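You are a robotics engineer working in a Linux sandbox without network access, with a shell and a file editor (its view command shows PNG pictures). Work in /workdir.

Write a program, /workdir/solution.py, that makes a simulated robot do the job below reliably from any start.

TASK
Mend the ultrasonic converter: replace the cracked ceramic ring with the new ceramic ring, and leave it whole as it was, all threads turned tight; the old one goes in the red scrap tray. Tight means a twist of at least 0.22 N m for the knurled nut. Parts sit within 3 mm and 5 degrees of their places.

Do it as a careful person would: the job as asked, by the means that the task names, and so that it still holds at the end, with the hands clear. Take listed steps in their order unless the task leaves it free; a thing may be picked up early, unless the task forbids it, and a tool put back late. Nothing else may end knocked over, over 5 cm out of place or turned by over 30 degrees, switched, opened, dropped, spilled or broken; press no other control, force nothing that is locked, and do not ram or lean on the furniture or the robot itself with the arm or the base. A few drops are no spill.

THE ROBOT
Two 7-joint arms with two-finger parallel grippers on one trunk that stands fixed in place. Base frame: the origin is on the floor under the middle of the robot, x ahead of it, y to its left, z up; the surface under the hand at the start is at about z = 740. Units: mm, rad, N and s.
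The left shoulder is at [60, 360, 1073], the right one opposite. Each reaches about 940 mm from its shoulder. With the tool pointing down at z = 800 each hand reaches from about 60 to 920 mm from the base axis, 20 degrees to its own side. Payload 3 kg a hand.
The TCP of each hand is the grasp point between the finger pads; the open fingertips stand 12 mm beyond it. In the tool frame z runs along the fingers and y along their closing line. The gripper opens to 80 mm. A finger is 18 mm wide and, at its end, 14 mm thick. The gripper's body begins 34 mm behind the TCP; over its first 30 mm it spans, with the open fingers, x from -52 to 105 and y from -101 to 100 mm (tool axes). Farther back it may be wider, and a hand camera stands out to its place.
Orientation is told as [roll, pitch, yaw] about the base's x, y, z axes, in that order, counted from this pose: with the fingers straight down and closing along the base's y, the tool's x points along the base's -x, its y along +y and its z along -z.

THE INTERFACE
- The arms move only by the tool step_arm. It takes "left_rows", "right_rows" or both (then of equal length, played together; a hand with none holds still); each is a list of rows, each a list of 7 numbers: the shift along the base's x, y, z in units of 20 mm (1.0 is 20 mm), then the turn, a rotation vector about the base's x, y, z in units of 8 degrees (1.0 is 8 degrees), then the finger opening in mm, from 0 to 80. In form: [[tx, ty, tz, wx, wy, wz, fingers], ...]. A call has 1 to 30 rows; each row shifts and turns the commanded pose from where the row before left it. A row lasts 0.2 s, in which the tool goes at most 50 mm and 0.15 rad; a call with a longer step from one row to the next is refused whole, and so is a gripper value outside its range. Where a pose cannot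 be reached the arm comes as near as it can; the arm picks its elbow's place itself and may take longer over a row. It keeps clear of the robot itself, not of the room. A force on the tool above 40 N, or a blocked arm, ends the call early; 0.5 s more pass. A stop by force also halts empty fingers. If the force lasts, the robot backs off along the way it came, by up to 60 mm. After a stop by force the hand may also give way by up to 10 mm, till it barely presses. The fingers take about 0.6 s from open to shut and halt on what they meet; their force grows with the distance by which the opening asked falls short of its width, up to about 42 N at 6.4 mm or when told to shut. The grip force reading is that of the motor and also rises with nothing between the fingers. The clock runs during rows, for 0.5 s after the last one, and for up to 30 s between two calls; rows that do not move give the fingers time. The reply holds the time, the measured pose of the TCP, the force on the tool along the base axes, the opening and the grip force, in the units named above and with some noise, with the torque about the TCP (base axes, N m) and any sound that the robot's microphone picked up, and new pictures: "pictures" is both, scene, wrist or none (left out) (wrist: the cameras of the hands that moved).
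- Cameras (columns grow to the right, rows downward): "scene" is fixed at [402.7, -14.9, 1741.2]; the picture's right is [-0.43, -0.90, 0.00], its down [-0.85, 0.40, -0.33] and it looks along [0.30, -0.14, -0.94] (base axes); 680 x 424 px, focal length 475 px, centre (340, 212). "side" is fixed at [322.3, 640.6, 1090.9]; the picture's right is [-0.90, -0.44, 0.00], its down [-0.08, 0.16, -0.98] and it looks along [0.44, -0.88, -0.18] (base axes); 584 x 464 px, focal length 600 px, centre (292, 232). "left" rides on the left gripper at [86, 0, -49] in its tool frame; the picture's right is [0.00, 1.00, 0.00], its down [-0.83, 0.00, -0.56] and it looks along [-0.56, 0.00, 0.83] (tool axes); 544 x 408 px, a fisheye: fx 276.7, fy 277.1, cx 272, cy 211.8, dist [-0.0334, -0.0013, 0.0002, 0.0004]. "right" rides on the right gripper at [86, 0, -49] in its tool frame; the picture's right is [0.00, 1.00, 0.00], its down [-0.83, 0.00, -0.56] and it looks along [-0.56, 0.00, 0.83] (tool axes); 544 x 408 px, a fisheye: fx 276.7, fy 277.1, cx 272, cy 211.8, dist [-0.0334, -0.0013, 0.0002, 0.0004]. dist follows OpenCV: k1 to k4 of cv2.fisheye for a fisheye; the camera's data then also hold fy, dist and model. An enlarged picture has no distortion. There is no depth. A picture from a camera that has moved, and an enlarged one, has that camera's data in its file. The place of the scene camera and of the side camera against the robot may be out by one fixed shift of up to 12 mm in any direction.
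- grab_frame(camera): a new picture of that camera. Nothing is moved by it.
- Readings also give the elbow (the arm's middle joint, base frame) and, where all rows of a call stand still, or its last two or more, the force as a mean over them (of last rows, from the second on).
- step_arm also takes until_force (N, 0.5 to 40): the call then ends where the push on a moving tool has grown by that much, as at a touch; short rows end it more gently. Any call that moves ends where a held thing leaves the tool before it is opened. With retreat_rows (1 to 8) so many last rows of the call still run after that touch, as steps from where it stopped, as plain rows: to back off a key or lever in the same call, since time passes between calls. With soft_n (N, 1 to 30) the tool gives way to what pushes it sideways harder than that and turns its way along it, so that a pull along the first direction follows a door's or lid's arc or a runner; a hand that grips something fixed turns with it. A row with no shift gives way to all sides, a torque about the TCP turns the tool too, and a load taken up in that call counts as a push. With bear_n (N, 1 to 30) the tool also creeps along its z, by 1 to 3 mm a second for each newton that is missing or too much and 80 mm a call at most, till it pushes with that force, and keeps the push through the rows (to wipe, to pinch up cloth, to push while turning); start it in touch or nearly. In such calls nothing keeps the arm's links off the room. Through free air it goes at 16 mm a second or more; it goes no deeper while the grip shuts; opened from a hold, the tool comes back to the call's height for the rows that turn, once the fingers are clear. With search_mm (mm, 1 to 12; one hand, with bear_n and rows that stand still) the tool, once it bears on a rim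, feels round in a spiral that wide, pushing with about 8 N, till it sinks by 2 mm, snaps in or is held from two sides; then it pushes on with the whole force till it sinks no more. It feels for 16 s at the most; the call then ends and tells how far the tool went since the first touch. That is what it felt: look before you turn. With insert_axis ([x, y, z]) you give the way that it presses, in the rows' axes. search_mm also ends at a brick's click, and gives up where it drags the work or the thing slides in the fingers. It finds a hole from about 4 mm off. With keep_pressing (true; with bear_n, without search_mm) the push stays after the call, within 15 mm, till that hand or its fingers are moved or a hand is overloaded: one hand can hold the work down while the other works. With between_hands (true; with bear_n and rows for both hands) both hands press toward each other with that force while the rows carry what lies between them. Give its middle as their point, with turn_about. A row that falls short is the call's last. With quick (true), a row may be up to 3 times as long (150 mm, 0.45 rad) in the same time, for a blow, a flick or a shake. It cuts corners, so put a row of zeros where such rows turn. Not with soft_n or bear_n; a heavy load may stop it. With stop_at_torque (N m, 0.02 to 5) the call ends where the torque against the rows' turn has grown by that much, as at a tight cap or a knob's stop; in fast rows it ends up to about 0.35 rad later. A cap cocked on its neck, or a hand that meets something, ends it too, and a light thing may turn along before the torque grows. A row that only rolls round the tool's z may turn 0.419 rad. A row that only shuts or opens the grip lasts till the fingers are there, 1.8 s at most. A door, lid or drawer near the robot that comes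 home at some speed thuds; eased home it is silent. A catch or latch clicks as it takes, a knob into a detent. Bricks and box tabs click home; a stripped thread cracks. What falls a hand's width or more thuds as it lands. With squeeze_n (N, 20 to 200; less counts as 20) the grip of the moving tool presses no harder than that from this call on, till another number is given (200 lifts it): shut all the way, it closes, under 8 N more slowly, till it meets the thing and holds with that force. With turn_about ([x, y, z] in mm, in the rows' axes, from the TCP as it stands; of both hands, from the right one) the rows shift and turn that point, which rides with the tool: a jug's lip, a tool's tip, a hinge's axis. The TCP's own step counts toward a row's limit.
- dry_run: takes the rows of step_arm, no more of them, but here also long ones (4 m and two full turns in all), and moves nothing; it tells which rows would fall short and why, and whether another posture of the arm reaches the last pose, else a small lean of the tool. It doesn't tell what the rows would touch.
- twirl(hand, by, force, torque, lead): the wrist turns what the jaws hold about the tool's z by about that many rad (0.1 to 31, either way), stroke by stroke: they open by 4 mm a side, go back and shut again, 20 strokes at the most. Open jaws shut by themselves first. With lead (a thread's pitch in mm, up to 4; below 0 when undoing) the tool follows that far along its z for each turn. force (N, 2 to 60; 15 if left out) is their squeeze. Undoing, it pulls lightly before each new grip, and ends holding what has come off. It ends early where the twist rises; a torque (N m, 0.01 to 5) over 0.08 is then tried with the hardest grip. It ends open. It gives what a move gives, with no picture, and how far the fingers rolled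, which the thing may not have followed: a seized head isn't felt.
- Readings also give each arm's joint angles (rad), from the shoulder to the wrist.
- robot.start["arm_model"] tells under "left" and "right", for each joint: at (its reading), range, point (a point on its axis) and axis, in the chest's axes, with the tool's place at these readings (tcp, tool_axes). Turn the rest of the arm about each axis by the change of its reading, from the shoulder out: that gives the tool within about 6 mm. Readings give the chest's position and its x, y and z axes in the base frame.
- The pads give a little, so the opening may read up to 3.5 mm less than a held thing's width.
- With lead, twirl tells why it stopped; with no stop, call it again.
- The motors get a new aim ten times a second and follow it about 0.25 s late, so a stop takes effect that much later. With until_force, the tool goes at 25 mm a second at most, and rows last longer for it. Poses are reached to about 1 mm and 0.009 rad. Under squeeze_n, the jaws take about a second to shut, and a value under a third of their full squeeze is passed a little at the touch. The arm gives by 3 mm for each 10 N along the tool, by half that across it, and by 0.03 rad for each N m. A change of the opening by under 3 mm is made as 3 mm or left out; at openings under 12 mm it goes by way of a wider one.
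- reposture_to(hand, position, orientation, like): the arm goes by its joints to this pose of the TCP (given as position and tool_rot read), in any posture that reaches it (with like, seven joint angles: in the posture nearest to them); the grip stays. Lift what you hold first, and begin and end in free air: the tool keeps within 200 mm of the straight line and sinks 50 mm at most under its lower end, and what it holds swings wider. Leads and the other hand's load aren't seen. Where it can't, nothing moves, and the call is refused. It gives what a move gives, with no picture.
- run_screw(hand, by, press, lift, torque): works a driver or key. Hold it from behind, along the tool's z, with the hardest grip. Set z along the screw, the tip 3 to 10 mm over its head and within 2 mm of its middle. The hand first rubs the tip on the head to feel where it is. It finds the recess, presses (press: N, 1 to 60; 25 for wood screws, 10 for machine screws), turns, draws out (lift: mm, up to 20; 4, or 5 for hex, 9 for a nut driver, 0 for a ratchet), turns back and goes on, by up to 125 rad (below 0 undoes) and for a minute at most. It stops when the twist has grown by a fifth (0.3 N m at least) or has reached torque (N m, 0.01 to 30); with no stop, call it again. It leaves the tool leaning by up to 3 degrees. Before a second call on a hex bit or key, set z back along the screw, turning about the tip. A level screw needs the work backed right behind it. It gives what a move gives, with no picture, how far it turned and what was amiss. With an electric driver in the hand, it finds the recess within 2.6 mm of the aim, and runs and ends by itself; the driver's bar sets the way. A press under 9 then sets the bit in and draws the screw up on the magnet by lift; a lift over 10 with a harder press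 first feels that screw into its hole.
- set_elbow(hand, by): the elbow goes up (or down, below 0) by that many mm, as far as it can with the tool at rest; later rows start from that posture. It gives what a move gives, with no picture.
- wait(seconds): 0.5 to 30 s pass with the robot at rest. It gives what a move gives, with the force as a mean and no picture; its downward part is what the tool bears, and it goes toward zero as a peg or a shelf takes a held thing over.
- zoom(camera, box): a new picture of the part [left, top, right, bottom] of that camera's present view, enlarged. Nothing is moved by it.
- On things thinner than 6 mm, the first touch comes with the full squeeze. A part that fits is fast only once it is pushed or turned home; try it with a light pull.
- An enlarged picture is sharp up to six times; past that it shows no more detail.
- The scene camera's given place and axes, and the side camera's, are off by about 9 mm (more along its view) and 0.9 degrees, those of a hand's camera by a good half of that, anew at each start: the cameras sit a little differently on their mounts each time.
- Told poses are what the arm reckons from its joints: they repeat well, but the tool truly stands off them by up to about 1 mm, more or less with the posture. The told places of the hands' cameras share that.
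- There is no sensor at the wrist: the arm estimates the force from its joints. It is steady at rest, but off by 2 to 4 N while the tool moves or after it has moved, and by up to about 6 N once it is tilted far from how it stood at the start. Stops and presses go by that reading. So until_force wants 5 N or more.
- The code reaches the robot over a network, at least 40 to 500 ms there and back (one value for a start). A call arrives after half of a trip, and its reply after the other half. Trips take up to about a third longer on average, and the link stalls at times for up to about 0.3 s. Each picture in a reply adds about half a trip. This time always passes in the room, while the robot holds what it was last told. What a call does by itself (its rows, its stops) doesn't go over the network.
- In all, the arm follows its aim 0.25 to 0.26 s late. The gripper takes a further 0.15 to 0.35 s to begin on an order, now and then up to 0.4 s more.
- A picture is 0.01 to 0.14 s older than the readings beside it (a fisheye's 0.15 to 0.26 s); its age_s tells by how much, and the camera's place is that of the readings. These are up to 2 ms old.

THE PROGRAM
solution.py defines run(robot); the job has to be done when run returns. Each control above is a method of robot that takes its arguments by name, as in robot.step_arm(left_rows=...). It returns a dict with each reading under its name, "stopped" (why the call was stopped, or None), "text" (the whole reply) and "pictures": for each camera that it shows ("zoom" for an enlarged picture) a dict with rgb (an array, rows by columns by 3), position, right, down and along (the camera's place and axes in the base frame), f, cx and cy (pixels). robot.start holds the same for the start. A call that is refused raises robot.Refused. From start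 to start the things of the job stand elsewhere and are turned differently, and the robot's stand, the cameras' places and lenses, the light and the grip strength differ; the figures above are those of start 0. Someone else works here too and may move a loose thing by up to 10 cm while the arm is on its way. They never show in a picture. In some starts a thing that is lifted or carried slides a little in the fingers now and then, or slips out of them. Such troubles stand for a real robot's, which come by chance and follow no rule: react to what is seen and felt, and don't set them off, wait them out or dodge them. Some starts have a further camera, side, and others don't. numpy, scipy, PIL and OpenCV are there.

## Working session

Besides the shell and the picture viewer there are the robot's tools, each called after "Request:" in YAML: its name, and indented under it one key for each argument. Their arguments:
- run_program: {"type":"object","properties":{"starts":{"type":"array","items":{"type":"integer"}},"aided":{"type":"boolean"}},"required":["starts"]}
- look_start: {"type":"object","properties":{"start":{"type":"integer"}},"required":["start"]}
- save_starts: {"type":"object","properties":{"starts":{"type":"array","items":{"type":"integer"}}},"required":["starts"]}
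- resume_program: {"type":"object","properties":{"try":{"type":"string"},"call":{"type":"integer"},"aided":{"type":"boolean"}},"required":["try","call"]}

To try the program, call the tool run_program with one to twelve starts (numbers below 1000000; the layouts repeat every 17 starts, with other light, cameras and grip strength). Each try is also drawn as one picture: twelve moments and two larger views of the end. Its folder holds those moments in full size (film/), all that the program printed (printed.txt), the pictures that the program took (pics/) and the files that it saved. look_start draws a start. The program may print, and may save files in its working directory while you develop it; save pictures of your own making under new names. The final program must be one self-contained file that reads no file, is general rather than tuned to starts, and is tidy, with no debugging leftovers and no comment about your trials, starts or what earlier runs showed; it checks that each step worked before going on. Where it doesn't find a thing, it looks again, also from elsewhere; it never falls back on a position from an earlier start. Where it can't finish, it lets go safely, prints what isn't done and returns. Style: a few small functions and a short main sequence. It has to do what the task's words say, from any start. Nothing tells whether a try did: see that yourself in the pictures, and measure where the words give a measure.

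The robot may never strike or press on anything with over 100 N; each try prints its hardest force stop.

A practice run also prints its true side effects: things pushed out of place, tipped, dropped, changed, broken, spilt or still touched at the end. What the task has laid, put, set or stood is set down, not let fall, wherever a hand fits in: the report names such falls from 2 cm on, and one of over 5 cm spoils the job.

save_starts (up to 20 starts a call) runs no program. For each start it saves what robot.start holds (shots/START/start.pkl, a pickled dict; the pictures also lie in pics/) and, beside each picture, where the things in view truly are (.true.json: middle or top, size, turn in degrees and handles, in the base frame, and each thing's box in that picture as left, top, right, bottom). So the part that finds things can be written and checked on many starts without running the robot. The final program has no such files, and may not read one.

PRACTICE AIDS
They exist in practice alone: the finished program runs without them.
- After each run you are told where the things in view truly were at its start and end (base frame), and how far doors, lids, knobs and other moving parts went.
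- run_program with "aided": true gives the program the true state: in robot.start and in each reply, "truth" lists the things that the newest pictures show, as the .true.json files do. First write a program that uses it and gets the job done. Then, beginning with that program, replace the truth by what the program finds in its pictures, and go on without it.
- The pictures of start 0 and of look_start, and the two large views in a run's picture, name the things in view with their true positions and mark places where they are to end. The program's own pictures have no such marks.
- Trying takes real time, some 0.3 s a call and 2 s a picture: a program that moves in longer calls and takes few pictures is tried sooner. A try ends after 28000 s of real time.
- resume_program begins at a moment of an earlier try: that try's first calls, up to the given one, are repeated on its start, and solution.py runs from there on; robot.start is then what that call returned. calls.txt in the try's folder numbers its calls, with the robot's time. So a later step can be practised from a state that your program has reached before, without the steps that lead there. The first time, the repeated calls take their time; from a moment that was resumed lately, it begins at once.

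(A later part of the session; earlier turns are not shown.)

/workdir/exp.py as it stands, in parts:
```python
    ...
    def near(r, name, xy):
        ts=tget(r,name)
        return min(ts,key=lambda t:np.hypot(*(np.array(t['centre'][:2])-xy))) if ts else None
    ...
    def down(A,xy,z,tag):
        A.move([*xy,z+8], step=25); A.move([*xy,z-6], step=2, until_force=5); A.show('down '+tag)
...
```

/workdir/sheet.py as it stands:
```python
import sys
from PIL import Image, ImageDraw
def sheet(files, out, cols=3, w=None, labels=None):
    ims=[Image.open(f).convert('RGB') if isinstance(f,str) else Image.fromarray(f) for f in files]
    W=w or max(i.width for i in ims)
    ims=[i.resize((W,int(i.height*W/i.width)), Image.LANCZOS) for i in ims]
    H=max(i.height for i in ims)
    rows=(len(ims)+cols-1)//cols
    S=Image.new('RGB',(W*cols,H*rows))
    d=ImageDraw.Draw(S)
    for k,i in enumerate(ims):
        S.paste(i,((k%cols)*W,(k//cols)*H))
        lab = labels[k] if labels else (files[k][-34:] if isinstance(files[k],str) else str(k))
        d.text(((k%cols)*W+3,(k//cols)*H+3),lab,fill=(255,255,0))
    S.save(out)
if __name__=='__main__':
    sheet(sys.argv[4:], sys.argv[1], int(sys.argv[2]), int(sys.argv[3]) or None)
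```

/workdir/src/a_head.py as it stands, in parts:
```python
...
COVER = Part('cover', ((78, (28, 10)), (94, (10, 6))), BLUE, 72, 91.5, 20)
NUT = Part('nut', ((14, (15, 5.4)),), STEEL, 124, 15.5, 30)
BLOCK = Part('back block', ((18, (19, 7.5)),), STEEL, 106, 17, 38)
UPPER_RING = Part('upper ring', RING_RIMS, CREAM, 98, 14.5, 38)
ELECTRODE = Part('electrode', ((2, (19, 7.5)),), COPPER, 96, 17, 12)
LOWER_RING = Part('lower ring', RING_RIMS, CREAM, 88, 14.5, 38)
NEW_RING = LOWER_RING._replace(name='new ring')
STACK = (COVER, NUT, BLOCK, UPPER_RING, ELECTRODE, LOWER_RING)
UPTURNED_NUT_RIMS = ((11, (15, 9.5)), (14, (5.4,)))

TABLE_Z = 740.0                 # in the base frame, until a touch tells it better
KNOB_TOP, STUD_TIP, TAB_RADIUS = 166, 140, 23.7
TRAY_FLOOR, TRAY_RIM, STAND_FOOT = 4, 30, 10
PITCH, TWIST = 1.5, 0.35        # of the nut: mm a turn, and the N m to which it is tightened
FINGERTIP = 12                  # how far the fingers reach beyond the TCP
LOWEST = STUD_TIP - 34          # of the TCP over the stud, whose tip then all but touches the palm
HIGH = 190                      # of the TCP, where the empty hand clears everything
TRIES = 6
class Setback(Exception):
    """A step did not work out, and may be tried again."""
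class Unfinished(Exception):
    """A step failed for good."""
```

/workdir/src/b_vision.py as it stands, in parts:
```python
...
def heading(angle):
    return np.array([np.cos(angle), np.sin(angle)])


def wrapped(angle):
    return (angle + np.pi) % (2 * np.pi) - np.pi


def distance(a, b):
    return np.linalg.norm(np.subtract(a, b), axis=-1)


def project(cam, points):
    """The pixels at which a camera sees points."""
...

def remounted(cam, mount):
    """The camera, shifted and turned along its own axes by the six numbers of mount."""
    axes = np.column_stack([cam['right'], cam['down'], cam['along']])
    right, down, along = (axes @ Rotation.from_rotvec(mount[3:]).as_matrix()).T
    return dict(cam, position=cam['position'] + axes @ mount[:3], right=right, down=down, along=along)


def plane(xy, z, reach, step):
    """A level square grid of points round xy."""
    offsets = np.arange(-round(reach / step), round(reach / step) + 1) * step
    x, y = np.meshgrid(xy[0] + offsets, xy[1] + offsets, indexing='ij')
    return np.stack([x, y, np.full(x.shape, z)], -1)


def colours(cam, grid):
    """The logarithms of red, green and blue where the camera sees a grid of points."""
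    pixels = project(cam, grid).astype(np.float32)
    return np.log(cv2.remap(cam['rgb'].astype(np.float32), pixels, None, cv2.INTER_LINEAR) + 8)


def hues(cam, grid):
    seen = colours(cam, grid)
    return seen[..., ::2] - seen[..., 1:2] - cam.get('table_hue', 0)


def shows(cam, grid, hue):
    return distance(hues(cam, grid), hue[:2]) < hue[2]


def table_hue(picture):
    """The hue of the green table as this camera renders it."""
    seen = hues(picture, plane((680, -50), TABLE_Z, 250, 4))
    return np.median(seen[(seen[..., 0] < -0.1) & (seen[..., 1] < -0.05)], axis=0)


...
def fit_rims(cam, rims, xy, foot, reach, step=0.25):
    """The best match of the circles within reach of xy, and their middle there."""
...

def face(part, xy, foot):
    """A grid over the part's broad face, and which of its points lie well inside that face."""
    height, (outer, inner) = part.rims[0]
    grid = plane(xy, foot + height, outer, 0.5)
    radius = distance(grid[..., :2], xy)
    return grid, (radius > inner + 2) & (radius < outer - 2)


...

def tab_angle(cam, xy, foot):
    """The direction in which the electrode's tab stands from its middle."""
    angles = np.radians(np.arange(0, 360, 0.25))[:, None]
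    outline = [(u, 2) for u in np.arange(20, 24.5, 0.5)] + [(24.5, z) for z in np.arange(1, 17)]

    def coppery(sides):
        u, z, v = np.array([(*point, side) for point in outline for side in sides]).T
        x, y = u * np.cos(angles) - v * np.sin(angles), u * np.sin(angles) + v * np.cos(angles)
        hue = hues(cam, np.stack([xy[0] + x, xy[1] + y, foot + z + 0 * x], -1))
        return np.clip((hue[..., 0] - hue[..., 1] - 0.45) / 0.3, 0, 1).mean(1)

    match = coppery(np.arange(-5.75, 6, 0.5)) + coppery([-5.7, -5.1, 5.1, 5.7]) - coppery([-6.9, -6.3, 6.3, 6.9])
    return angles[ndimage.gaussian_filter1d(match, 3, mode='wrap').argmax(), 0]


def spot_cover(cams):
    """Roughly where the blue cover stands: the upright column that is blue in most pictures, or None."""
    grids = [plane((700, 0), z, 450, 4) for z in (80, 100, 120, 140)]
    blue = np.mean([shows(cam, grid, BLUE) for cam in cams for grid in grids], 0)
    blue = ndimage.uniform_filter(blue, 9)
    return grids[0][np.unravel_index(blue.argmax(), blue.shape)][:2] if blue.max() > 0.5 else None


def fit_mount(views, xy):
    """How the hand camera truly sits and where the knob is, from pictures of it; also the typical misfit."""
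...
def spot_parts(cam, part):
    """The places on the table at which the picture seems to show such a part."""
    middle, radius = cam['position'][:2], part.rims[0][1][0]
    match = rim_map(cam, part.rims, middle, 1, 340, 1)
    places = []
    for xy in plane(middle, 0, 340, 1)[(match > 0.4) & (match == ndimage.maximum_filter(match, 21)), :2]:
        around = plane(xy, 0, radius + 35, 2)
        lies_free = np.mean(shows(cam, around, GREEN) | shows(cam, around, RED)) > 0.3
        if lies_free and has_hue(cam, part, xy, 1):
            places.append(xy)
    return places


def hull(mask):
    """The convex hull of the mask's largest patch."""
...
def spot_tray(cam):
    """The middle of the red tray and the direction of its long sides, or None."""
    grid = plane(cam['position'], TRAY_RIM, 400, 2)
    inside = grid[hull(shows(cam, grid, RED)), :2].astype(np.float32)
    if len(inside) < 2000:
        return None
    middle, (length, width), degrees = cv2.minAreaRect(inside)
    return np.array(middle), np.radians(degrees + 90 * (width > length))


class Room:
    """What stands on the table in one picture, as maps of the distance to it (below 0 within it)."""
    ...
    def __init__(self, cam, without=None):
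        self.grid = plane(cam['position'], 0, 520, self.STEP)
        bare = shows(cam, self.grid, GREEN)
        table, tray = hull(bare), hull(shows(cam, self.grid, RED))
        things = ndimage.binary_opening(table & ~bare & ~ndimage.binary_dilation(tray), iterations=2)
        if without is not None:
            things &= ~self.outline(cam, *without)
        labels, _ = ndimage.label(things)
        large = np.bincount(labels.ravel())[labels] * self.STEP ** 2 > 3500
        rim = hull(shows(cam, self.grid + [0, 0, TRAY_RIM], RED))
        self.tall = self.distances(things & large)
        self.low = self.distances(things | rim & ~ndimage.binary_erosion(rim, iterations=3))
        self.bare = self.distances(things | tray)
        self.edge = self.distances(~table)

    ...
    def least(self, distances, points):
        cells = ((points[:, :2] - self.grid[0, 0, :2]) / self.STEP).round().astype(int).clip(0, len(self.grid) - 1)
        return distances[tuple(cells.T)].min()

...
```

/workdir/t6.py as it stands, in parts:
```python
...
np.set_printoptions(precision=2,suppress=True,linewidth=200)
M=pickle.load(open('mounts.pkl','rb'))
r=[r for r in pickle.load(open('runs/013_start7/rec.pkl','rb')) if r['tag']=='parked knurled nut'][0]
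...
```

```bash
cd /workdir && cat > src/c_arm.py <<'E'


# ---------------------------------------------------------------- moving

def tool_axes(turn):
    """The tool's axes as columns, for [roll, pitch, yaw]."""
    return Rotation.from_euler('xyz', turn).as_matrix() @ np.diag([-1.0, 1.0, -1.0])


def upright(yaw):
    return np.array([0.0, 0.0, yaw])


class Arm:
    """One arm with its gripper and camera.

    A pose is x, y, z, roll, pitch and yaw. Its point is the TCP or, with a part in hand, that part's foot.
    """

    def __init__(self, robot, side):
        self.robot, self.side = robot, side
        model = robot.start['arm_model'][side]
        self.shoulder = np.add(model['point'][0], robot.start['chest position'])
        self.wrist_range = np.array(model['range'][6])
        self.table_z, self.table_hue = TABLE_Z, table_hue(robot.start['pictures'][side])
        self.mount = np.zeros(6)
        self.opening, self.load, self.offset = 80, None, np.zeros(3)
        self.note(robot.start, halted=True)

    def note(self, reply, halted):
        """Takes in a reply. Where a call halted, the robot's aim is where the tool got to."""
        self.reply = reply
        turn, joints = np.array(reply[f'{self.side}_tool_rot']), reply[f'{self.side}_joint angles']
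        wound = joints[0] + joints[2] - joints[6]
        turn[2] = wound + wrapped(turn[2] - wound)
        point = reply[f'{self.side}_position'] + tool_axes(turn) @ self.offset - [0, 0, self.table_z]
        self.pose = np.concatenate([point, turn])
        if halted:
            self.aim = self.pose.copy()

    def shift_point(self, by):
        """Moves the point of the poses along the tool's axes."""
        for pose in (self.aim, self.pose):
            pose[:3] += tool_axes(pose[3:]) @ by
        self.offset = self.offset + by

    def step(self, rows, pictures='none', **options):
        rows = [[*map(float, row), float(self.opening)] for row in rows]
        reply = self.robot.step_arm(**{f'{self.side}_rows': rows}, pictures=pictures, **options)
        self.note(reply, halted=bool(reply['stopped']) or 'bear_n' in options)
        if self.load and not self.holds(self.load):
            raise Setback(f'the {self.load.name} slipped from the fingers')
        return reply['stopped']

    def move(self, xy=None, z=None, turn=None, speed=170, feel=None):
        """Goes straight to a pose, and tells whether it was stopped. With feel (N) a touch stops it."""
        goal = self.aim.copy()
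        for where, value in ((slice(2), xy), (2, z), (slice(3, 6), turn)):
            if value is not None:
                goal[where] = value
        seconds = max(distance(goal[:3], self.aim[:3]) / speed, abs(goal - self.aim)[3:].sum() / 0.7)
        poses = np.linspace(self.aim, goal, int(np.ceil(seconds / 0.2 - 1e-3)) + 1)
        shifts = np.diff(poses[:, :3] - tool_axes(poses[:, 3:]) @ self.offset, axis=0)
        turns = [Rotation.from_euler('xyz', turn) for turn in poses[:, 3:]]
        rows = [[*shift / 20, *(end * start.inv()).as_rotvec(degrees=True) / 8]
                for shift, start, end in zip(shifts, turns, turns[1:])]
        self.aim = goal
        options = {'until_force': feel} if feel else {}
        return any(self.step(rows[first:first + 30], **options) for first in range(0, len(rows), 30))

    def go(self, xy=None, z=None, turn=None, speed=170, feel=None):
        """Moves through free air, and makes sure that the tool arrives."""
        if self.move(xy, z, turn, speed, feel):
            raise Setback(f'the {self.side} hand met something')
        if distance(self.pose[:3], self.aim[:3]) > 6 or distance(self.pose[3:], self.aim[3:]) > 0.06:
            self.aim = self.pose.copy()
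            raise Setback(f'the {self.side} hand fell short')

    def rise(self, z, speed=170):
        if self.aim[2] < z:
            self.go(z=z, speed=speed)

    def settle(self, xy):
        """Trims the aim until the point stands over xy."""
        for _ in range(4):
            if distance(self.pose[:2], xy) > 0.35:
                self.move(self.aim[:2] + 0.7 * (xy - self.pose[:2]))

    def lower(self, z):
        """Feels its way down until the tool bears on something, or is at z; tells how far it stays above z."""
        if self.aim[2] > z + 12:
            self.move(z=z + 10, speed=25, feel=8)
        if self.move(z=z, speed=12, feel=5):
            self.move(z=z, speed=8, feel=7)
        return self.pose[2] - z

    def grip(self, opening):
        self.opening = min(opening, 80)
        self.step([np.zeros(6)])

    def holds(self, part):
        width, force = self.reply[f'{self.side}_gripper_width'], self.reply[f'{self.side}_finger_force']
        return force > 8 and abs(width - (part.width - 1)) < 2.5

    def seize(self, part, foot):
        """Shuts the fingers on the part whose foot is at that point; they centre it between them."""
        self.grip(0)
        if not self.holds(part):
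            raise Setback(f'the fingers missed the {part.name}')
        self.load = part
        self.shift_point((foot - self.pose[:3]) @ tool_axes(self.pose[3:]) * [1, 0, 1])

    def release(self):
        part, self.load = self.load, None
        self.shift_point(-self.offset)
        self.grip(part.width + 10)

    def twirl(self, by, torque):
        """Turns the nut with the hardest grip, and tells whether the twist rose to that torque."""
        reply = self.robot.twirl(hand=self.side, by=by, force=60, torque=torque, lead=PITCH * np.sign(by))
        self.note(reply, halted=True)
        self.opening = 0 if self.holds(NUT) else NUT.width + 16
        return 'torque asked' in (reply['stopped'] or '')

    def camera(self, picture):
        """A picture of this hand's camera, with its place put right."""
        return remounted(placed(picture, self.table_z, self.table_hue), self.mount)

    def picture(self, point=None, radius=45):
        """A picture from the hand at rest: the whole view, or what lies within radius of a point."""
        self.step([np.zeros(6)], pictures='wrist')
        whole = self.reply['pictures'][self.side]
        if point is None:
            return whole
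        cam, size = self.camera(whole), np.array(whole['rgb'].shape[1::-1])
        half = min(int(radius * cam['f'] / distance(cam['position'], point)), size[1] // 2)
        u, v = project(cam, point).clip(half, size - half).astype(int).tolist()
        return self.robot.zoom(camera=self.side, box=[u - half, v - half, u + half, v + half])['pictures']['zoom']

    def look(self, point=None, radius=45):
        return self.camera(self.picture(point, radius))

    def bearing(self, xy):
        return np.arctan2(*(xy - self.shoulder[:2])[::-1])

    def unwound(self, xy, yaw):
        """The same direction as yaw, counted within the wrist's range over xy."""
        middle = self.bearing(xy) - self.wrist_range.mean()
        return middle + wrapped(yaw - middle)

    def reaches(self, xy, z, turn):
        """Whether the wrist comes there with the elbow still bent, and can turn the hand that way."""
        along = tool_axes(turn)[:, 2]
        out = np.array([*xy, z + self.table_z]) - 207 * along - self.shoulder
        stretch = np.hypot(out @ along, np.linalg.norm(np.cross(out, along)) - 88)
        return 330 < stretch < 708 and self.wrist_range[0] + 0.5 < self.bearing(xy) - turn[2] < self.wrist_range[1] - 0.3

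    def towards(self, xy):
        """The place nearest to xy over which the upright hand comes with ease."""
        return self.shoulder[:2] + heading(self.bearing(xy)) * min(distance(xy, self.shoulder[:2]), 770)

    def rest(self):
        """Takes the hand up and out to its own side."""
        home = np.array([480, self.shoulder[1]])
        if distance(self.aim[:2], home) > 10:
            self.rise(HIGH)
            self.go(home, 360, upright(0))
E
cat > src/d_job.py <<'E'


# ---------------------------------------------------------------- the job

Grasp = namedtuple('Grasp', 'arm foot tcp turn')     # foot: where the part's foot is; tcp and turn: how to take it


def grasp_of(arm, part, foot, yaw, pitch=0.0, tab=0.0):
    """The electrode is taken by its tab, everything else round its middle."""
    xy = foot[:2] + (TAB_RADIUS * heading(tab) if part == ELECTRODE else 0)
    z = foot[2] + part.grip + 3 * (pitch != 0)
    return Grasp(arm, foot, np.array([*xy, z]), np.array([0, pitch, arm.unwound(xy, yaw)]))


def plan_grasp(arms, room, part, foot, tab=0.0, pitches=(0, -0.2, -0.35, 0.35, 0.6)):
    """The grasp that is within reach and keeps well clear; upright and with the first arm where that will do."""
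    yaws = (tab + np.pi, tab) if part == ELECTRODE else np.radians(np.arange(-180, 180, 10))
    options = []
    for arm, yaw, pitch in product(arms, yaws, pitches):
        grasp = grasp_of(arm, part, foot, yaw, pitch, tab)
        if all(arm.reaches(grasp.tcp[:2], z, grasp.turn) for z in (grasp.tcp[2], HIGH)):
            clearance = min(room.clearance(grasp.tcp[:2], grasp.turn, part.width), 10)
            options.append((clearance - 8 * (arm is not arms[0]) - 5 * (pitch != 0) - 10 * abs(pitch) - abs(grasp.turn[2]), grasp))
    if not options:
        raise Setback(f'the {part.name} is out of reach')
    return max(options, key=lambda option: option[0])[1]


class Job:
    """The steps of the repair. Each begins by looking how things stand, so each may be tried again."""

    def __init__(self, robot):
        self.arms = [Arm(robot, 'right'), Arm(robot, 'left')]     # the first one works on the converter
        self.overview = [placed(picture, TABLE_Z, table_hue(picture)) for picture in robot.start['pictures'].values()]
        self.axis = None     # of the converter
        self.tab = None      # the direction in which the electrode's tab has to stand
        self.places = {}     # where each loose part was last

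    @property
    def arm(self):
        return self.arms[0]

    def attempt(self, step, *parts):
        for _ in range(TRIES):
            try:
                self.free_hands()
                return step(*parts)
            except Setback as setback:
                print(f'Setback: {setback}')
        raise Unfinished(' '.join([step.__name__.replace('_', ' '), *(part.name for part in parts)]))

    def free_hands(self):
        """Sets down what a hand still holds, and takes the hands up out of the way."""
        for arm in self.arms:
            part = arm.load
            if part and arm.holds(part):
                arm.rise(CLEAR, speed=40)
                self.set_down(arm, self.free_place(arm, part, arm.pose[:2]))
            elif part:
                self.places[part] = arm.pose[:2].copy()
                arm.release()
            elif arm.opening == 0:
                arm.grip(arm.reply[f'{arm.side}_gripper_width'] + 12)
            arm.rise(HIGH, speed=80)

    # ------------------------------------------------------------ looking round

    def hover(self, arm, xy, z=HIGH, yaw=0.0):
        """Brings one hand over xy, with the other one out of its way."""
        self.arms[arm is self.arm].rest()
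        arm.rise(CLEAR if arm.load else HIGH)
        arm.go(xy, z, upright(yaw))

    def nearest_arm(self, xy):
        """The working arm where it comes near xy, else the one that comes nearer."""
        return min(self.arms, key=lambda arm: distance(arm.towards(xy), xy) + 30 * (arm is not self.arm))

    def viewpoints(self, near):
        """Goes from place to place over the table, beginning at near; yields each hand that has arrived."""
        others = [self.axis + shift for shift in product((-150, 20), (-480, -300, -130, 130, 300))]
        for xy in [near, *sorted(others, key=lambda xy: distance(xy, near))]:
            arm = self.nearest_arm(xy)
            self.hover(arm, arm.towards(xy), HIGH + 30)
            yield arm

    def find_converter(self):
        """Finds the converter's axis, and learns from its knob how high the table is and how the cameras sit."""
        rough, self.overview = spot_cover(self.overview or self.look_afresh()), None
        if rough is None:
            raise Setback('no converter in sight')
        self.arms.sort(key=lambda arm: distance(arm.shoulder[:2], rough))
        main, helper = self.arms
        pictures = self.circle(main, rough)
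        self.axis = self.calibrate(main, pictures, rough)
        helper.table_z = main.table_z = main.table_z + self.touch_knob()
        for arm in self.arms:
            arm.note(arm.reply, halted=True)
        self.axis = self.calibrate(main, pictures, rough)
        self.calibrate(helper, self.circle(helper, self.axis), self.axis)

    def look_afresh(self):
        cams = []
        for arm in self.arms:
            self.hover(arm, arm.shoulder[:2] + [500, -0.6 * arm.shoulder[1]], 350)
            cams.append(arm.look())
        return cams

    def circle(self, arm, xy):
        """Pictures of the knob from several sides and heights."""
        anchor, pictures = arm.towards(xy), []
        bearing, z = arm.bearing(xy), HIGH + 12 + distance(anchor, xy)
        for back, aside, up, turn in ((0, 0, 70, -1.4), (0, 0, 0, -1.4), (10, 40, 0, -0.3), (10, -40, 0, -0.3),
                                      (0, 0, 0, 0.7), (0, 0, 70, 1.7), (0, 0, 0, 1.7), (30, 0, 40, 0)):
            shift = aside * heading(bearing + np.pi / 2) - back * heading(bearing)
            self.hover(arm, anchor + shift, z + up, bearing + turn)
            pictures.append(arm.picture([*xy, KNOB_TOP], 50))
        return pictures

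    def calibrate(self, arm, pictures, xy):
        arm.mount = np.zeros(6)
        mount, knob, misfit = fit_mount([arm.camera(picture) for picture in pictures], xy)
        if misfit > 0.8:
            raise Setback(f'the pictures of the {arm.side} hand do not agree on the knob')
        arm.mount = mount
        return knob

    def touch_knob(self):
        """How far the top of the knob is felt to be above its place."""
        self.hover(self.arm, self.axis, HIGH + 10)
        self.arm.grip(0)
        short = self.arm.lower(KNOB_TOP + FINGERTIP - 15)
        self.arm.rise(HIGH)
        if short < 2:
            raise Setback('the fingers did not meet the knob')
        return short - 15

    def on_stud(self, part):
        """Looks at the converter: the picture, and the foot of the part if it is the topmost there, else None."""
        self.hover(self.arm, self.axis)
        cam = self.arm.look([*self.axis, part.seat + part.rims[0][0] + 5], 55)
        return cam, find_part(cam, part, self.axis, np.arange(part.seat - 2, min(part.seat + 30, STUD_TIP + 2)), 3)

    def locate(self, part):
        """Finds a loose part on the table: its foot, the direction of its tab if any, and the room round it."""
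        last = self.places.get(part, self.axis + [-60, 130])
        others = [self.axis, *(xy for other, xy in self.places.items() if other != part)]
        for arm in self.viewpoints(last):
            whole = arm.look()
            for xy in sorted(spot_parts(whole, part), key=lambda xy: distance(xy, last)):
                cam = distance(others, xy).min() > 20 and arm.look([*xy, part.rims[0][0]], 55)
                foot = find_part(cam, part, xy, SUPPORTS, 12) if cam else None
                if foot is not None:
                    self.places[part] = foot[:2]
                    if distance(arm.pose[:2], arm.towards(foot[:2])) > 60:
                        return self.locate(part)
                    tab = tab_angle(cam, foot) if part == ELECTRODE else 0.0
                    return foot, tab, Room(whole, without=(part, foot[:2]))
        raise Setback(f'the {part.name} is nowhere to be seen')

    def free_place(self, arm, part, near):
        """A bare place near a point, with room for the hand, that this arm and the working arm both reach."""
        self.hover(arm, arm.towards(np.array([self.axis[0] - 170, near[1]])), 300)
        room = Room(arm.look())
        for xy in sorted(plane(near, 0, 450, 10)[..., :2].reshape(-1, 2), key=lambda xy: distance(xy, near)):
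            if (room.least(room.bare, [xy]) > (110 if part == COVER else 55) and room.least(room.edge, [xy]) > 90
                    and all(distance(each.towards(xy), xy) < 1 for each in (arm, self.arm))
                    and room.clearance(xy, upright(0), part.width) > 15):
                return xy
        raise Setback(f'no room for the {part.name}')

    def find_tray(self):
        """The middle of the tray, and the room round it."""
        for arm in self.viewpoints(self.places.get('tray', self.axis + [-60, -190])):
            whole = arm.look()
            middle = spot_tray(whole)
            if middle is not None:
                self.places['tray'] = middle
                return middle, Room(whole)
        raise Setback('the scrap tray is nowhere to be seen')

    # ------------------------------------------------------------ handling parts

    def reach_for(self, part, grasp):
        """Brings the open fingers down round a part."""
        arm = grasp.arm
        arm.opening = part.width + 16
        arm.go(grasp.tcp[:2], turn=grasp.turn)
        arm.go(z=max(grasp.tcp[2] + 25, min(arm.aim[2], grasp.tcp[2] + 25)), speed=25, feel=8)
        arm.settle(grasp.tcp[:2])
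        if arm.lower(grasp.tcp[2]) > 4.5:
            raise Setback(f'the fingers did not get down round the {part.name}')

    def pick(self, part, grasp):
        """Takes a part from the table, after a last look from close by."""
        arm = grasp.arm
        self.hover(arm, arm.towards(grasp.tcp[:2]))
        arm.opening = part.width + 16
        arm.go(grasp.tcp[:2], turn=grasp.turn)
        arm.go(z=grasp.tcp[2] + 35, speed=25, feel=8)
        cam = arm.look(grasp.foot + [0, 0, part.rims[0][0]])
        foot = find_part(cam, part, grasp.foot[:2], SUPPORTS, 8)
        if foot is None:
            raise Setback(f'the {part.name} is no longer where it was')
        _, pitch, yaw = grasp.turn
        tab = tab_angle(cam, foot) if part == ELECTRODE else yaw
        self.reach_for(part, grasp_of(arm, part, foot, yaw + wrapped(2 * (tab - yaw)) / 2, pitch, tab))
        arm.seize(part, foot)
        arm.rise(foot[2] + 15, speed=40)

    def set_down(self, arm, xy, z=CLEAR, turn=None, floor=0):
        """Carries the part at height z to xy, and lets go once it stands."""
        part = arm.load
        arm.rise(z)
        arm.go(xy, z, turn)
        if arm.lower(floor - 4) > 9:
            raise Setback(f'something is in the way of the {part.name}')
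        self.places[part] = arm.pose[:2].copy()
        arm.release()
        arm.rise(HIGH)

    def bring_near(self, part):
        """The working arm's upright grasp on a loose part; where there is none, the part is first moved."""
        for _ in range(3):
            foot, tab, room = self.locate(part)
            grasp = plan_grasp(self.arms, room, part, foot, tab)
            if grasp.arm is self.arm and grasp.turn[1] == 0:
                return grasp
            place = self.free_place(grasp.arm, part, foot[:2])
            self.pick(part, grasp)
            clear = all(room.clearance(xy, grasp.turn, part.width) > 0 for xy in np.linspace(foot[:2], place, 20))
            self.set_down(grasp.arm, place, 35 if clear else KNOB_TOP + 12)
        raise Setback(f'the {part.name} stays out of easy reach')

    def take_off(self, part, cam, foot):
        """Draws the topmost part up off the stud."""
        arm = self.arm
        foot = np.array([*self.axis, part.seat if foot[2] < part.seat + 3 else foot[2]])
        tab = tab_angle(cam, foot) if part == ELECTRODE else np.pi
        if part == UPPER_RING:
            self.loosen()
        self.reach_for(part, grasp_of(arm, part, foot, tab + np.pi, tab=tab))
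        if part == NUT:
            self.unscrew()
        else:
            arm.seize(part, foot)
        arm.rise(arm.aim[2] + 15, speed=12)
        arm.rise(STUD_TIP - 5, speed=40)
        if part in (BLOCK, UPPER_RING, ELECTRODE):
            self.check_below(part)
        arm.rise(CLEAR, speed=40)

    def loosen(self):
        """Squeezes the tab against the upper ring, since the electrode clings to the rings."""
        arm = self.arm
        arm.opening = 62
        arm.go(self.axis + 3 * heading(self.tab), turn=upright(arm.unwound(self.axis, self.tab - np.pi / 2)))
        arm.lower(ELECTRODE.seat + ELECTRODE.grip)
        arm.grip(0)
        arm.grip(62)
        arm.rise(STUD_TIP + 20, speed=60)

    def check_below(self, part):
        """Makes sure that the next part has not come up with this one; if it has, puts both back."""
        arm, below = self.arm, STACK[STACK.index(part) + 1]
        cam = arm.look([*self.axis, part.seat], 55)
        if find_part(cam, below, self.axis, below.seat + np.arange(-2, 4), 3) is None:
            arm.lower(part.seat - 2)
            arm.release()
            arm.rise(STUD_TIP + 20, speed=60)
            self.loosen()
            raise Setback(f'the {below.name} came up with the {part.name}')

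    def unscrew(self):
        """Undoes the nut until a light pull lifts it."""
        arm = self.arm
        for _ in range(6):
            arm.twirl(-20, torque=1.0)
            if arm.pose[2] > NUT.seat + NUT.grip + 6:
                arm.seize(NUT, arm.pose[:3] - [0, 0, NUT.grip + 1])
                z = arm.aim[2]
                if not arm.move(z=z + 6, speed=8, feel=8):
                    return
                arm.move(z=z, speed=8)
                arm.release()
        raise Setback('the nut does not come off')

    def put_on(self, part):
        """Lowers the part in the hand over the stud, and lets go once it is down."""
        arm = self.arm
        arm.rise(CLEAR)
        yaw = arm.aim[5] + self.measure_hold(part)
        self.hover(arm, self.axis, CLEAR, arm.unwound(self.axis, yaw))
        arm.settle(self.axis)
        if arm.lower(part.seat - 2) > 13.5:
            arm.step([np.zeros(6)] * 5, bear_n=8, search_mm=4)
            arm.lower(part.seat - 2)
        if arm.pose[2] > part.seat + 11.5:
            raise Setback(f'the {part.name} does not go on')
        if part == COVER:
            arm.move(z=part.seat - 8, speed=6, feel=20)
        self.places.pop(part, None)
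        arm.release()
        arm.rise(HIGH, speed=80)

    def measure_hold(self, part):
        """Looks how the part sits in the fingers, and tells by how much the hand has to turn to put it on."""
        arm = self.arm
        cam = arm.look(arm.pose[:3] + [0, 0, part.rims[0][0]], 55)
        score, foot = fit_foot(cam, part.rims, arm.pose[:2], arm.pose[2] + np.arange(-7, 4), 9)
        shift = (foot - arm.pose[:3]) @ tool_axes(arm.pose[3:])
        if score < 0.25:
            raise Setback(f'the {part.name} sits askew in the fingers')
        arm.shift_point(shift if score > 0.5 and np.linalg.norm(shift) > 4 else shift * [0, 1, 0])
        return self.tab - tab_angle(cam, foot) if part == ELECTRODE else -arm.aim[5]

    def tighten(self, foot):
        """Runs the nut down until the twist is reached three times running."""
        arm, firm = self.arm, 0
        self.reach_for(NUT, grasp_of(arm, NUT, np.array([*self.axis, foot[2]]), 0.0))
        for _ in range(12):
            firm = firm + 1 if arm.twirl(1 if firm else 31, TWIST) else 0
            if firm == 3:
                return arm.rise(HIGH, speed=80)
        raise Setback('the nut does not come tight')

    def press_cover(self):
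        """Presses the cover home with the shut fingers, and feels whether it is as low as at first."""
        self.hover(self.arm, self.axis, HIGH + 5)
        self.arm.grip(0)
        self.arm.lower(KNOB_TOP + FINGERTIP - 3)
        self.arm.move(z=KNOB_TOP + FINGERTIP - 15, speed=5, feel=28)
        if self.touch_knob() > 1.5:
            raise Setback('the cover is not home')

    # ------------------------------------------------------------ the steps

    def find_spare(self):
        self.bring_near(NEW_RING)

    def put_aside(self, part):
        """Takes the topmost part off and lays it on the table."""
        cam, foot = self.on_stud(part)
        if foot is not None:
            if part == NUT and self.tab is None:
                self.tab = tab_angle(cam, [*self.axis, ELECTRODE.seat])
            place = self.free_place(self.arm, part, self.axis)
            self.hover(self.arm, self.axis)
            self.take_off(part, cam, foot)
            self.set_down(self.arm, place, turn=upright(0))
        self.locate(part)

    def is_the_cracked_one(self, part):
        if part != UPPER_RING:
            return part == LOWER_RING
        cam, foot = self.on_stud(part)
        if foot is None:
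            raise Setback(f'the {part.name} is not in its place')
        return is_cracked(cam, part, foot)

    def scrap(self, ring):
        """Lays the cracked ring in the tray."""
        arm = self.arm
        middle, room = self.find_tray()
        cam, foot = self.on_stud(ring)
        if foot is None:
            self.pick(ring, self.bring_near(ring))
        else:
            self.take_off(ring, cam, foot)
        self.hover(arm, arm.towards(middle), CLEAR)
        whole = arm.look()
        if spot_tray(whole) is None or distance(spot_tray(whole), middle) > 10:
            middle, room = self.find_tray()
        turn = plan_grasp([arm], room, ring, np.array([*middle, TRAY_FLOOR]), pitches=[0]).turn
        self.set_down(arm, middle, turn=turn, floor=TRAY_FLOOR)
        if distance(self.locate(ring)[0][:2], self.find_tray()[0]) > 40:
            raise Setback('the cracked ring is not in the tray')

    def install(self, part):
        """Puts a part in its place in the converter, and makes it fast if it is the nut or the cover."""
        if part in self.places and self.on_stud(part)[1] is None:
            self.pick(part, self.bring_near(part))
            self.put_on(part)
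        cam, foot = self.on_stud(part)
        if foot is None:
            self.places.setdefault(part, self.axis)
            raise Setback(f'the {part.name} is not on the converter')
        self.places.pop(part, None)
        if part == NUT:
            self.tighten(foot)
        elif part == COVER:
            self.press_cover()
        elif foot[2] > part.seat + 2.5 or part == ELECTRODE and abs(wrapped(tab_angle(cam, foot) - self.tab)) > 0.04:
            self.take_off(part, cam, foot)
            self.put_on(part)
            raise Setback(f'the {part.name} did not sit right')
        if part == NUT and (self.on_stud(NUT)[1] is None or self.on_stud(NUT)[1][2] > NUT.seat + 2.5):
            raise Setback('the nut is not down on the back block')

    def withdraw(self):
        for arm in self.arms:
            arm.rest()


def mend(job):
    job.attempt(job.find_converter)
    job.attempt(job.find_spare)
    aside = []
    for part in STACK:
        if job.attempt(job.is_the_cracked_one, part):
            job.attempt(job.scrap, part)
            break
        job.attempt(job.put_aside, part)
        aside.append(part)
    new_ring = NEW_RING._replace(seat=part.seat)
    job.places[new_ring] = job.places.pop(NEW_RING)
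    for part in [new_ring, *reversed(aside)]:
        job.attempt(job.install, part)


def run(robot):
    job = Job(robot)
    try:
        mend(job)
        print('The converter is mended.')
    except Unfinished as step:
        print(f'Not done: the job got no further than "{step}".')
    try:
        job.attempt(job.withdraw)
    except Unfinished:
        print('Not done: the hands could not be taken back.')
E
python3 - <<'E'
p='src/a_head.py'; s=open(p).read()
s=s.replace("TRAY_FLOOR, TRAY_RIM, STAND_FOOT = 4, 30, 10\n","TRAY_FLOOR, TRAY_RIM = 4, 30\nSUPPORTS = (0, TRAY_FLOOR, 10)  # a loose part lies on the table, in the tray or on the stand's foot\n")
s=s.replace("PITCH, TWIST = 1.5, 0.35 ","PITCH, TWIST = 1.5, 0.32 ")
s=s.replace("LOWEST = STUD_TIP - 34          # of the TCP over the stud, whose tip then all but touches the palm\n","CLEAR = STUD_TIP + 12           # of a part's foot, where it passes over the stud\n")
s=s.replace("UPTURNED_NUT_RIMS = ((11, (15, 9.5)), (14, (5.4,)))\n","")
open(p,'w').write(s)
p='src/b_vision.py'; s=open(p).read()
s=s.replace('''def remounted(cam, mount):''','''def placed(picture, table_z, hue):
    """The picture as a camera whose height counts from the table top, with the hue that the table has in it."""
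    return dict(picture, position=np.subtract(picture['position'], [0, 0, table_z]), table_hue=hue)


def remounted(cam, mount):''')
a=s.index('def face(part'); b=s.index('def tab_angle')
s=s[:a]+'''def fit_foot(cam, rims, xy, heights, reach):
    """The best match of the circles for a foot near xy at one of these heights, and that foot."""
    fits = [(*fit_rims(cam, rims, xy, z, reach), z) for z in heights]
    score, xy, z = max(fits, key=lambda fit: fit[0])
    return score, np.array([*xy, z])


def face(part, foot):
    """A grid over the part's broad face, and which of its points lie well inside that face."""
    height, (outer, inner) = part.rims[0]
    grid = plane(foot, foot[2] + height, outer, 0.5)
    radius = distance(grid[..., :2], foot[:2])
    return grid, (radius > inner + 2) & (radius < outer - 2)


def has_hue(cam, part, foot):
    grid, inside = face(part, foot)
    return shows(cam, grid, part.hue)[inside].mean() > 0.4


def find_part(cam, part, xy, heights, reach):
    """The foot of the part, if the picture shows its shape and hue near xy at one of these heights, else None."""
    score, foot = fit_foot(cam, part.rims, xy, heights, reach)
    return foot if score > 0.43 and has_hue(cam, part, foot) else None


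def is_cracked(cam, ring, foot):
    """Whether dark lines cross the ring's face, left and right of where stud and tab may hide it."""
    grid, inside = face(ring, foot)
    across = heading(np.arctan2(*(foot - cam['position'])[1::-1]) + np.pi / 2)
    light = colours(cam, grid)[..., 1][inside & (abs((grid - foot)[..., :2] @ across) > 10)]
    return np.mean(light < np.median(light) - 0.5) > 0.01


'''+s[b:]
s=s.replace("def tab_angle(cam, xy, foot):","def tab_angle(cam, foot):").replace("hue = hues(cam, np.stack([xy[0] + x, xy[1] + y, foot + z + 0 * x], -1))","hue = hues(cam, np.stack([x, y, z + 0 * x], -1) + foot)")
s=s.replace("has_hue(cam, part, xy, 1)","has_hue(cam, part, [*xy, 1])")
s=s.replace('''    """The middle of the red tray and the direction of its long sides, or None."""''','''    """The middle of the red tray, or None."""''')
s=s.replace('''    if len(inside) < 2000:
        return None
    middle, (length, width), degrees = cv2.minAreaRect(inside)
    return np.array(middle), np.radians(degrees + 90 * (width > length))
''','''    return np.array(cv2.minAreaRect(inside)[0]) if len(inside) > 2000 else None
''')
s=s.replace("cells = ((points[:, :2] -","cells = ((np.array(points)[:, :2] -")
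open(p,'w').write(s)
E
cat > dev_tail.py <<'E'


# ======================================================================== development only
import builtins, traceback, time as _time
_LOG = open('log.txt', 'w')
_NPIC = [0]
def log(*a): builtins.print(*a, file=_LOG, flush=True)
def print(*a): log('##', *a); builtins.print(*a)
def _r(v, n=1):
    if isinstance(v, Part): return v.name
    if isinstance(v, Arm): return v.side
    if isinstance(v, Grasp): return 'Grasp(%s %s %s %s)' % (v.arm.side, _r(v.foot), _r(v.tcp), _r(np.degrees(v.turn)))
    if isinstance(v, (dict, Room, Job)): return '.'
    if isinstance(v, (tuple, list)): return '(' + ', '.join(str(_r(x, n)) for x in v[:8]) + ')'
    if isinstance(v, np.ndarray): return np.round(v.astype(float), n).tolist() if v.size < 9 else '[..]'
    if isinstance(v, (float, np.floating)): return round(float(v), 2)
    return v
class Spy:
    def __init__(s, robot): s.r = robot; s.start = robot.start; s.Refused = robot.Refused; s.n = 0; s.last = {}
    def __getattr__(s, name):
        def call(**kw):
            r = getattr(s.r, name)(**kw); s.n += 1
            side = 'left' if ('left_rows' in kw or kw.get('hand') == 'left' or kw.get('camera') == 'left') else 'right'
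            opts = {k: v for k, v in kw.items() if k not in ('left_rows', 'right_rows', 'hand', 'camera') and v != 'none'}
            rows = kw.get(side + '_rows')
            if name == 'zoom': log('      %4d zoom' % s.n)
            else: log('      %4d t=%.0f %s %s %s %s p=%s r=%s F=%s w=%s/%s %s %s %s' % (s.n, r['t'], side[0], name[:5], '%dx->%g' % (len(rows), rows[-1][6]) if rows else '', opts or '', _r(np.array(r[side + '_position']) - [0, 0, 740]), _r(np.degrees(r[side + '_tool_rot'])), r[side + '_wrist_force'], r[side + '_gripper_width'], r[side + '_finger_force'], (r['stopped'] or '')[:110], r.get('fingers rolled', ''), [l for l in r['text'].split('\n') if 'sound' in l or 'heard' in l or 'search' in l or 'rolled' in l] or ''))
            if name == 'zoom':
                for t in r.get('truth') or []:
                    if 'centre' in t:
                        log('             true', t['name'], t['centre'][:2], t['foot_top_z'][0] - 740, 'yaw', t['yaw'], 'tilt', t['tilt'])
            return r
        return call
_DEPTH = [0]
def _traced(f, name):
    def g(*a, **k):
        shown = [_r(x) for x in a if not isinstance(x, (Job, dict, Room))]
        if name[0].isupper(): log('  ' * 0 + '>' * (_DEPTH[0] + 1), name[1:], *shown)
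        _DEPTH[0] += 1; t0 = _time.process_time()
        try: out = f(*a, **k)
        finally: _DEPTH[0] -= 1
        if out is not None or not name[0].isupper(): log('=' * (_DEPTH[0] + 1), name.lstrip('J'), *([] if name[0].isupper() else shown[:2]), '->', _r(out, 3 if 'mount' in name else 1), '' if name[0].isupper() else '%.1fs' % (_time.process_time() - t0))
        return out
    return g
for _n, _f in list(vars(Job).items()):
    if callable(_f) and not _n.startswith('_') and _n not in ('hover', 'viewpoints', 'nearest_arm', 'attempt', 'free_hands'):
        setattr(Job, _n, _traced(_f, 'J' + _n))
for _n in ('fit_foot', 'fit_mount', 'spot_parts', 'spot_tray', 'spot_cover', 'tab_angle', 'is_cracked', 'plan_grasp'):
    globals()[_n] = _traced(globals()[_n], _n)
_run = run
def run(robot):
    try: _run(Spy(robot))
    except Exception:
        log(traceback.format_exc()); builtins.print('CRASH', traceback.format_exc()[-300:])
E
cat > build.sh <<'E'
#!/bin/bash
cd /workdir
if [ "$1" = final ]; then cat src/*.py > solution.py; else cat src/*.py dev_tail.py > solution.py; fi
python3 -m py_compile solution.py && wc -l solution.py
E
chmod +x build.sh && ./build.sh && python3 -m pyflakes solution.py 2>&1 | head
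```

```text
939 solution.py
python3.13: No module named pyflakes
```

```bash
cd /workdir && cat > load.py <<'E'
import pickle, json, glob, time
for f in sorted(glob.glob('src/*.py')):
    exec(compile(open(f).read(), f, 'exec'))
from sheet import sheet
MOUNTS=pickle.load(open('mounts.pkl','rb'))
def start_of(n): return pickle.load(open(f'shots/{n}/start.pkl','rb'))
def mk(pic, mount, hue):
    return remounted(dict(pic, position=np.subtract(pic['position'],[0,0,740]), table_hue=hue), mount)
def room_image(cam, room):
    im=np.exp(colours(cam,room.grid))-8
    im=im.clip(0,255).astype(np.uint8)
    for d,c in ((room.edge,(255,255,0)),(room.bare,(255,0,255)),(room.low,(0,255,255)),(room.tall,(255,255,255))):
        m=d<0; im[m&~ndimage.binary_erosion(m)]=c
    return im[::-1,::-1].copy()
E
cat > t10.py <<'E'
exec(open('load.py').read())
ims=[]
for n in (2,6,7,13):
    rec=pickle.load(open(f'runs/013_start{n}/rec.pkl','rb'))
    s=start_of(n); hue=table_hue(s['pictures']['right'])
    for pic in (s['pictures']['right'],[r for r in rec if r['tag']=='cover'][0]['full']):
        cam=mk(pic,MOUNTS[n],hue); t=time.time(); room=Room(cam); print(time.time()-t, spot_tray(cam), spot_parts(cam,NEW_RING))
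        ims.append(room_image(cam,room))
sheet(ims,'v/a.png',4,450)
E
python3 t10.py
```

```text
0.2674529552459717 [ 700.10009766 -252.3946228 ] []
0.20413470268249512 [ 708.80059814 -244.79208374] [array([600.80058771, 158.20791676])]
0.20332932472229004 [635.12915039  -9.72722626] []
0.20260143280029297 None []
0.1958911418914795 [ 703.01782227 -205.39736938] []
0.19317865371704102 [ 706.91760254 -194.49583435] []
0.1980915069580078 [ 706.27246094 -250.16519165] []
0.19837069511413574 [ 710.07287598 -243.16635132] [array([671.07285731,  83.83366339])]
```

View /workdir/v/a.png

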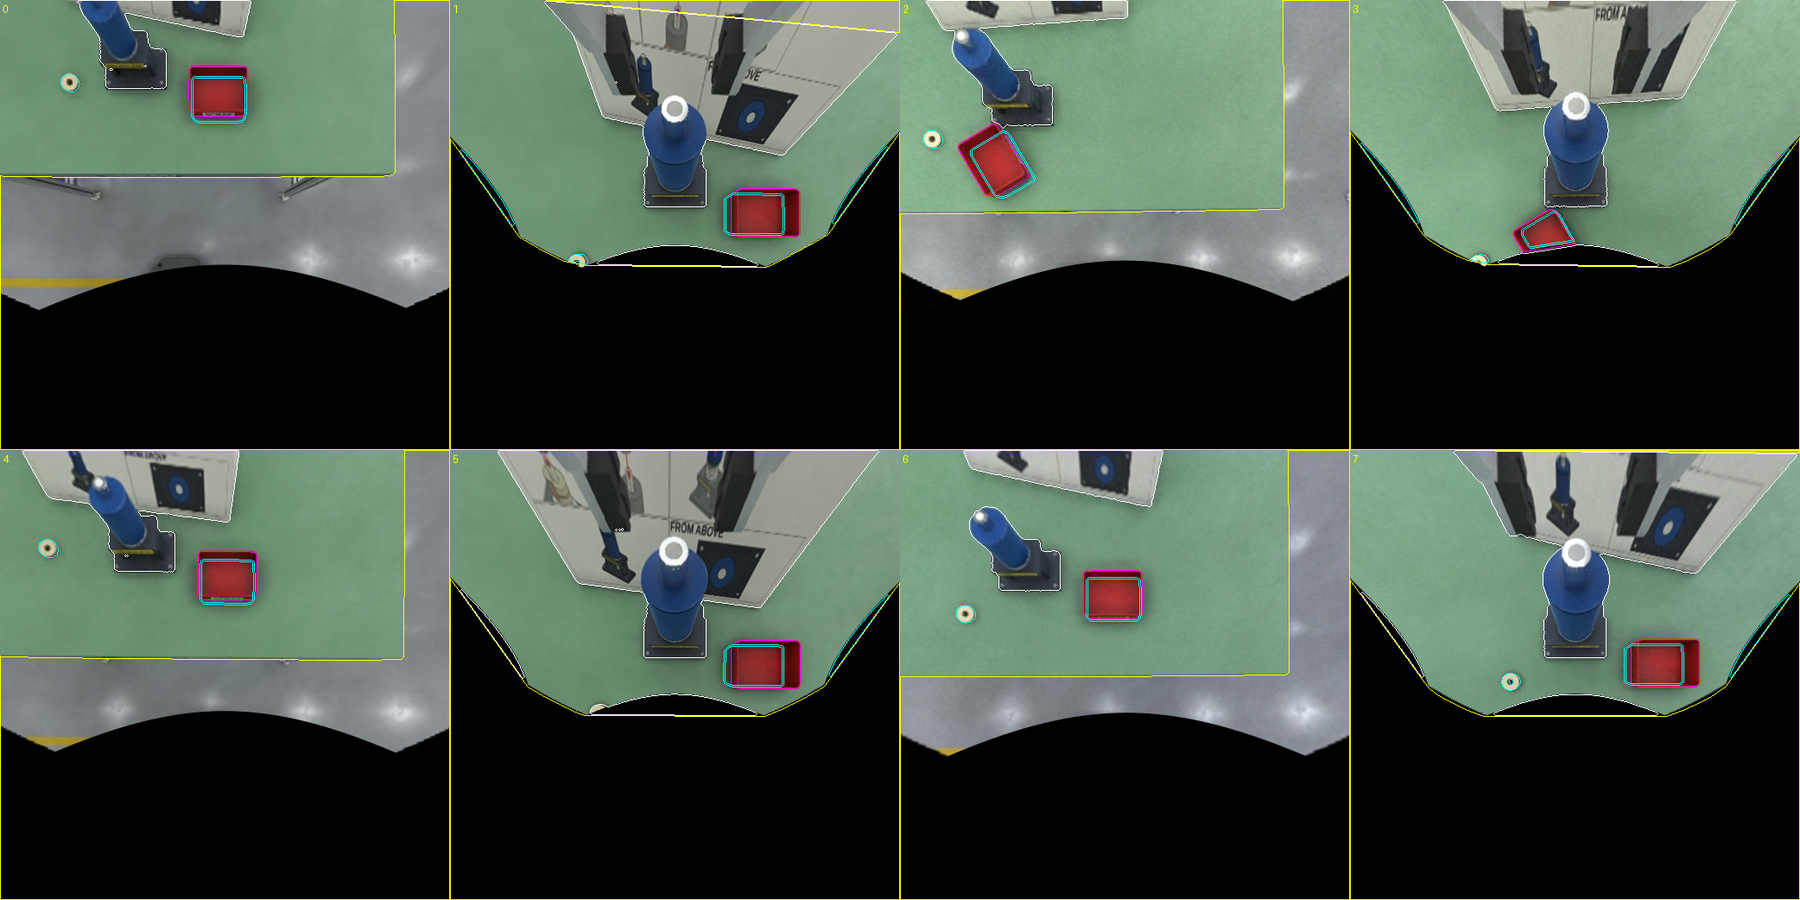

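```bash
cd /workdir && python3 - <<'E'
p='src/b_vision.py'; s=open(p).read()
s=s.replace('''        bare = shows(cam, self.grid, GREEN)
        table, tray = hull(bare), hull(shows(cam, self.grid, RED))
''','''        pixels = project(cam, self.grid)
        in_view = ((pixels > 2) & (pixels < np.array(cam['rgb'].shape[1::-1]) - 3)).all(-1)
        bare = shows(cam, self.grid, GREEN)
        table, tray = hull(bare) & in_view, hull(shows(cam, self.grid, RED))
''')
open(p,'w').write(s)
p='src/d_job.py'; s=open(p).read()
s=s.replace('''                self.places['tray'] = middle
                return middle, Room(whole)
''','''                self.places['tray'] = middle
                if distance(arm.pose[:2], arm.towards(middle)) > 40:
                    return self.find_tray()
                return middle, Room(whole)
''')
s=s.replace("room.least(room.edge, [xy]) > 90","room.least(room.edge, [xy]) > 80")
s=s.replace("arm.go(z=max(grasp.tcp[2] + 25, min(arm.aim[2], grasp.tcp[2] + 25)), speed=25, feel=8)","arm.go(z=grasp.tcp[2] + 25, speed=25, feel=8)")
open(p,'w').write(s)
E
./build.sh
```

```text
943 solution.py
```

Request:
run_program:
  starts: [0,4]
  aided: true

```text
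start 0: the program ran to its end; ended at 66 s after 56 calls; force stops 0; side effects: none; picture: runs/021_start0/film.png
truly, at the start (base frame, mm): ceramic ring middle [671.0, 67.0, 744.0], turned -70.0 degrees; converter cover middle [770.0, -60.0, 859.0], turned -90.0 degrees; red scrap tray top [710.0, -250.0, 744.0], turned -90.0 degrees
truly, at the end (base frame, mm): ceramic ring middle [671.0, 67.0, 744.0], turned -70.0 degrees; converter cover middle [770.0, -60.0, 859.0], turned -90.0 degrees; red scrap tray top [710.0, -250.0, 744.0], turned -90.0 degrees; scrap tray middle [710.0, -250.0, 755.0], turned -90.0 degrees
Setback: the left hand fell short
Setback: the left hand fell short
Setback: the left hand fell short
Setback: the left hand fell short
Setback: the left hand fell short
Setback: the left hand fell short
Not done: the job got no further than "g".
Setback: the left hand fell short
Setback: the left hand fell short
Setback: the left hand fell short
Setback: the left hand fell short
Setback: the left hand fell short
Setback: the left hand fell short
Not done: the hands could not be taken back.

start 4: the program ran to its end; ended at 73 s after 57 calls; force stops 0; side effects: none; picture: runs/021_start4/film.png
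truly, at the start (base frame, mm): ceramic ring middle [819.0, -30.0, 744.0], turned -139.0 degrees; converter cover middle [770.0, -160.0, 859.0], turned -90.0 degrees; red scrap tray top [710.0, -350.0, 744.0], turned -90.0 degrees
truly, at the end (base frame, mm): ceramic ring middle [819.0, -30.0, 744.0], turned -139.0 degrees; converter cover middle [770.0, -160.0, 859.0], turned -90.0 degrees; red scrap tray top [710.0, -350.0, 744.0], turned -90.0 degrees; scrap tray middle [710.0, -350.0, 755.0], turned -90.0 degrees
Setback: the left hand fell short
Setback: the left hand fell short
Setback: the left hand fell short
Setback: the left hand fell short
Setback: the left hand fell short
Setback: the left hand fell short
Not done: the job got no further than "g".
Setback: the left hand fell short
Setback: the left hand fell short
Setback: the left hand fell short
Setback: the left hand fell short
Setback: the left hand fell short
Setback: the left hand fell short
Not done: the hands could not be taken back.
```

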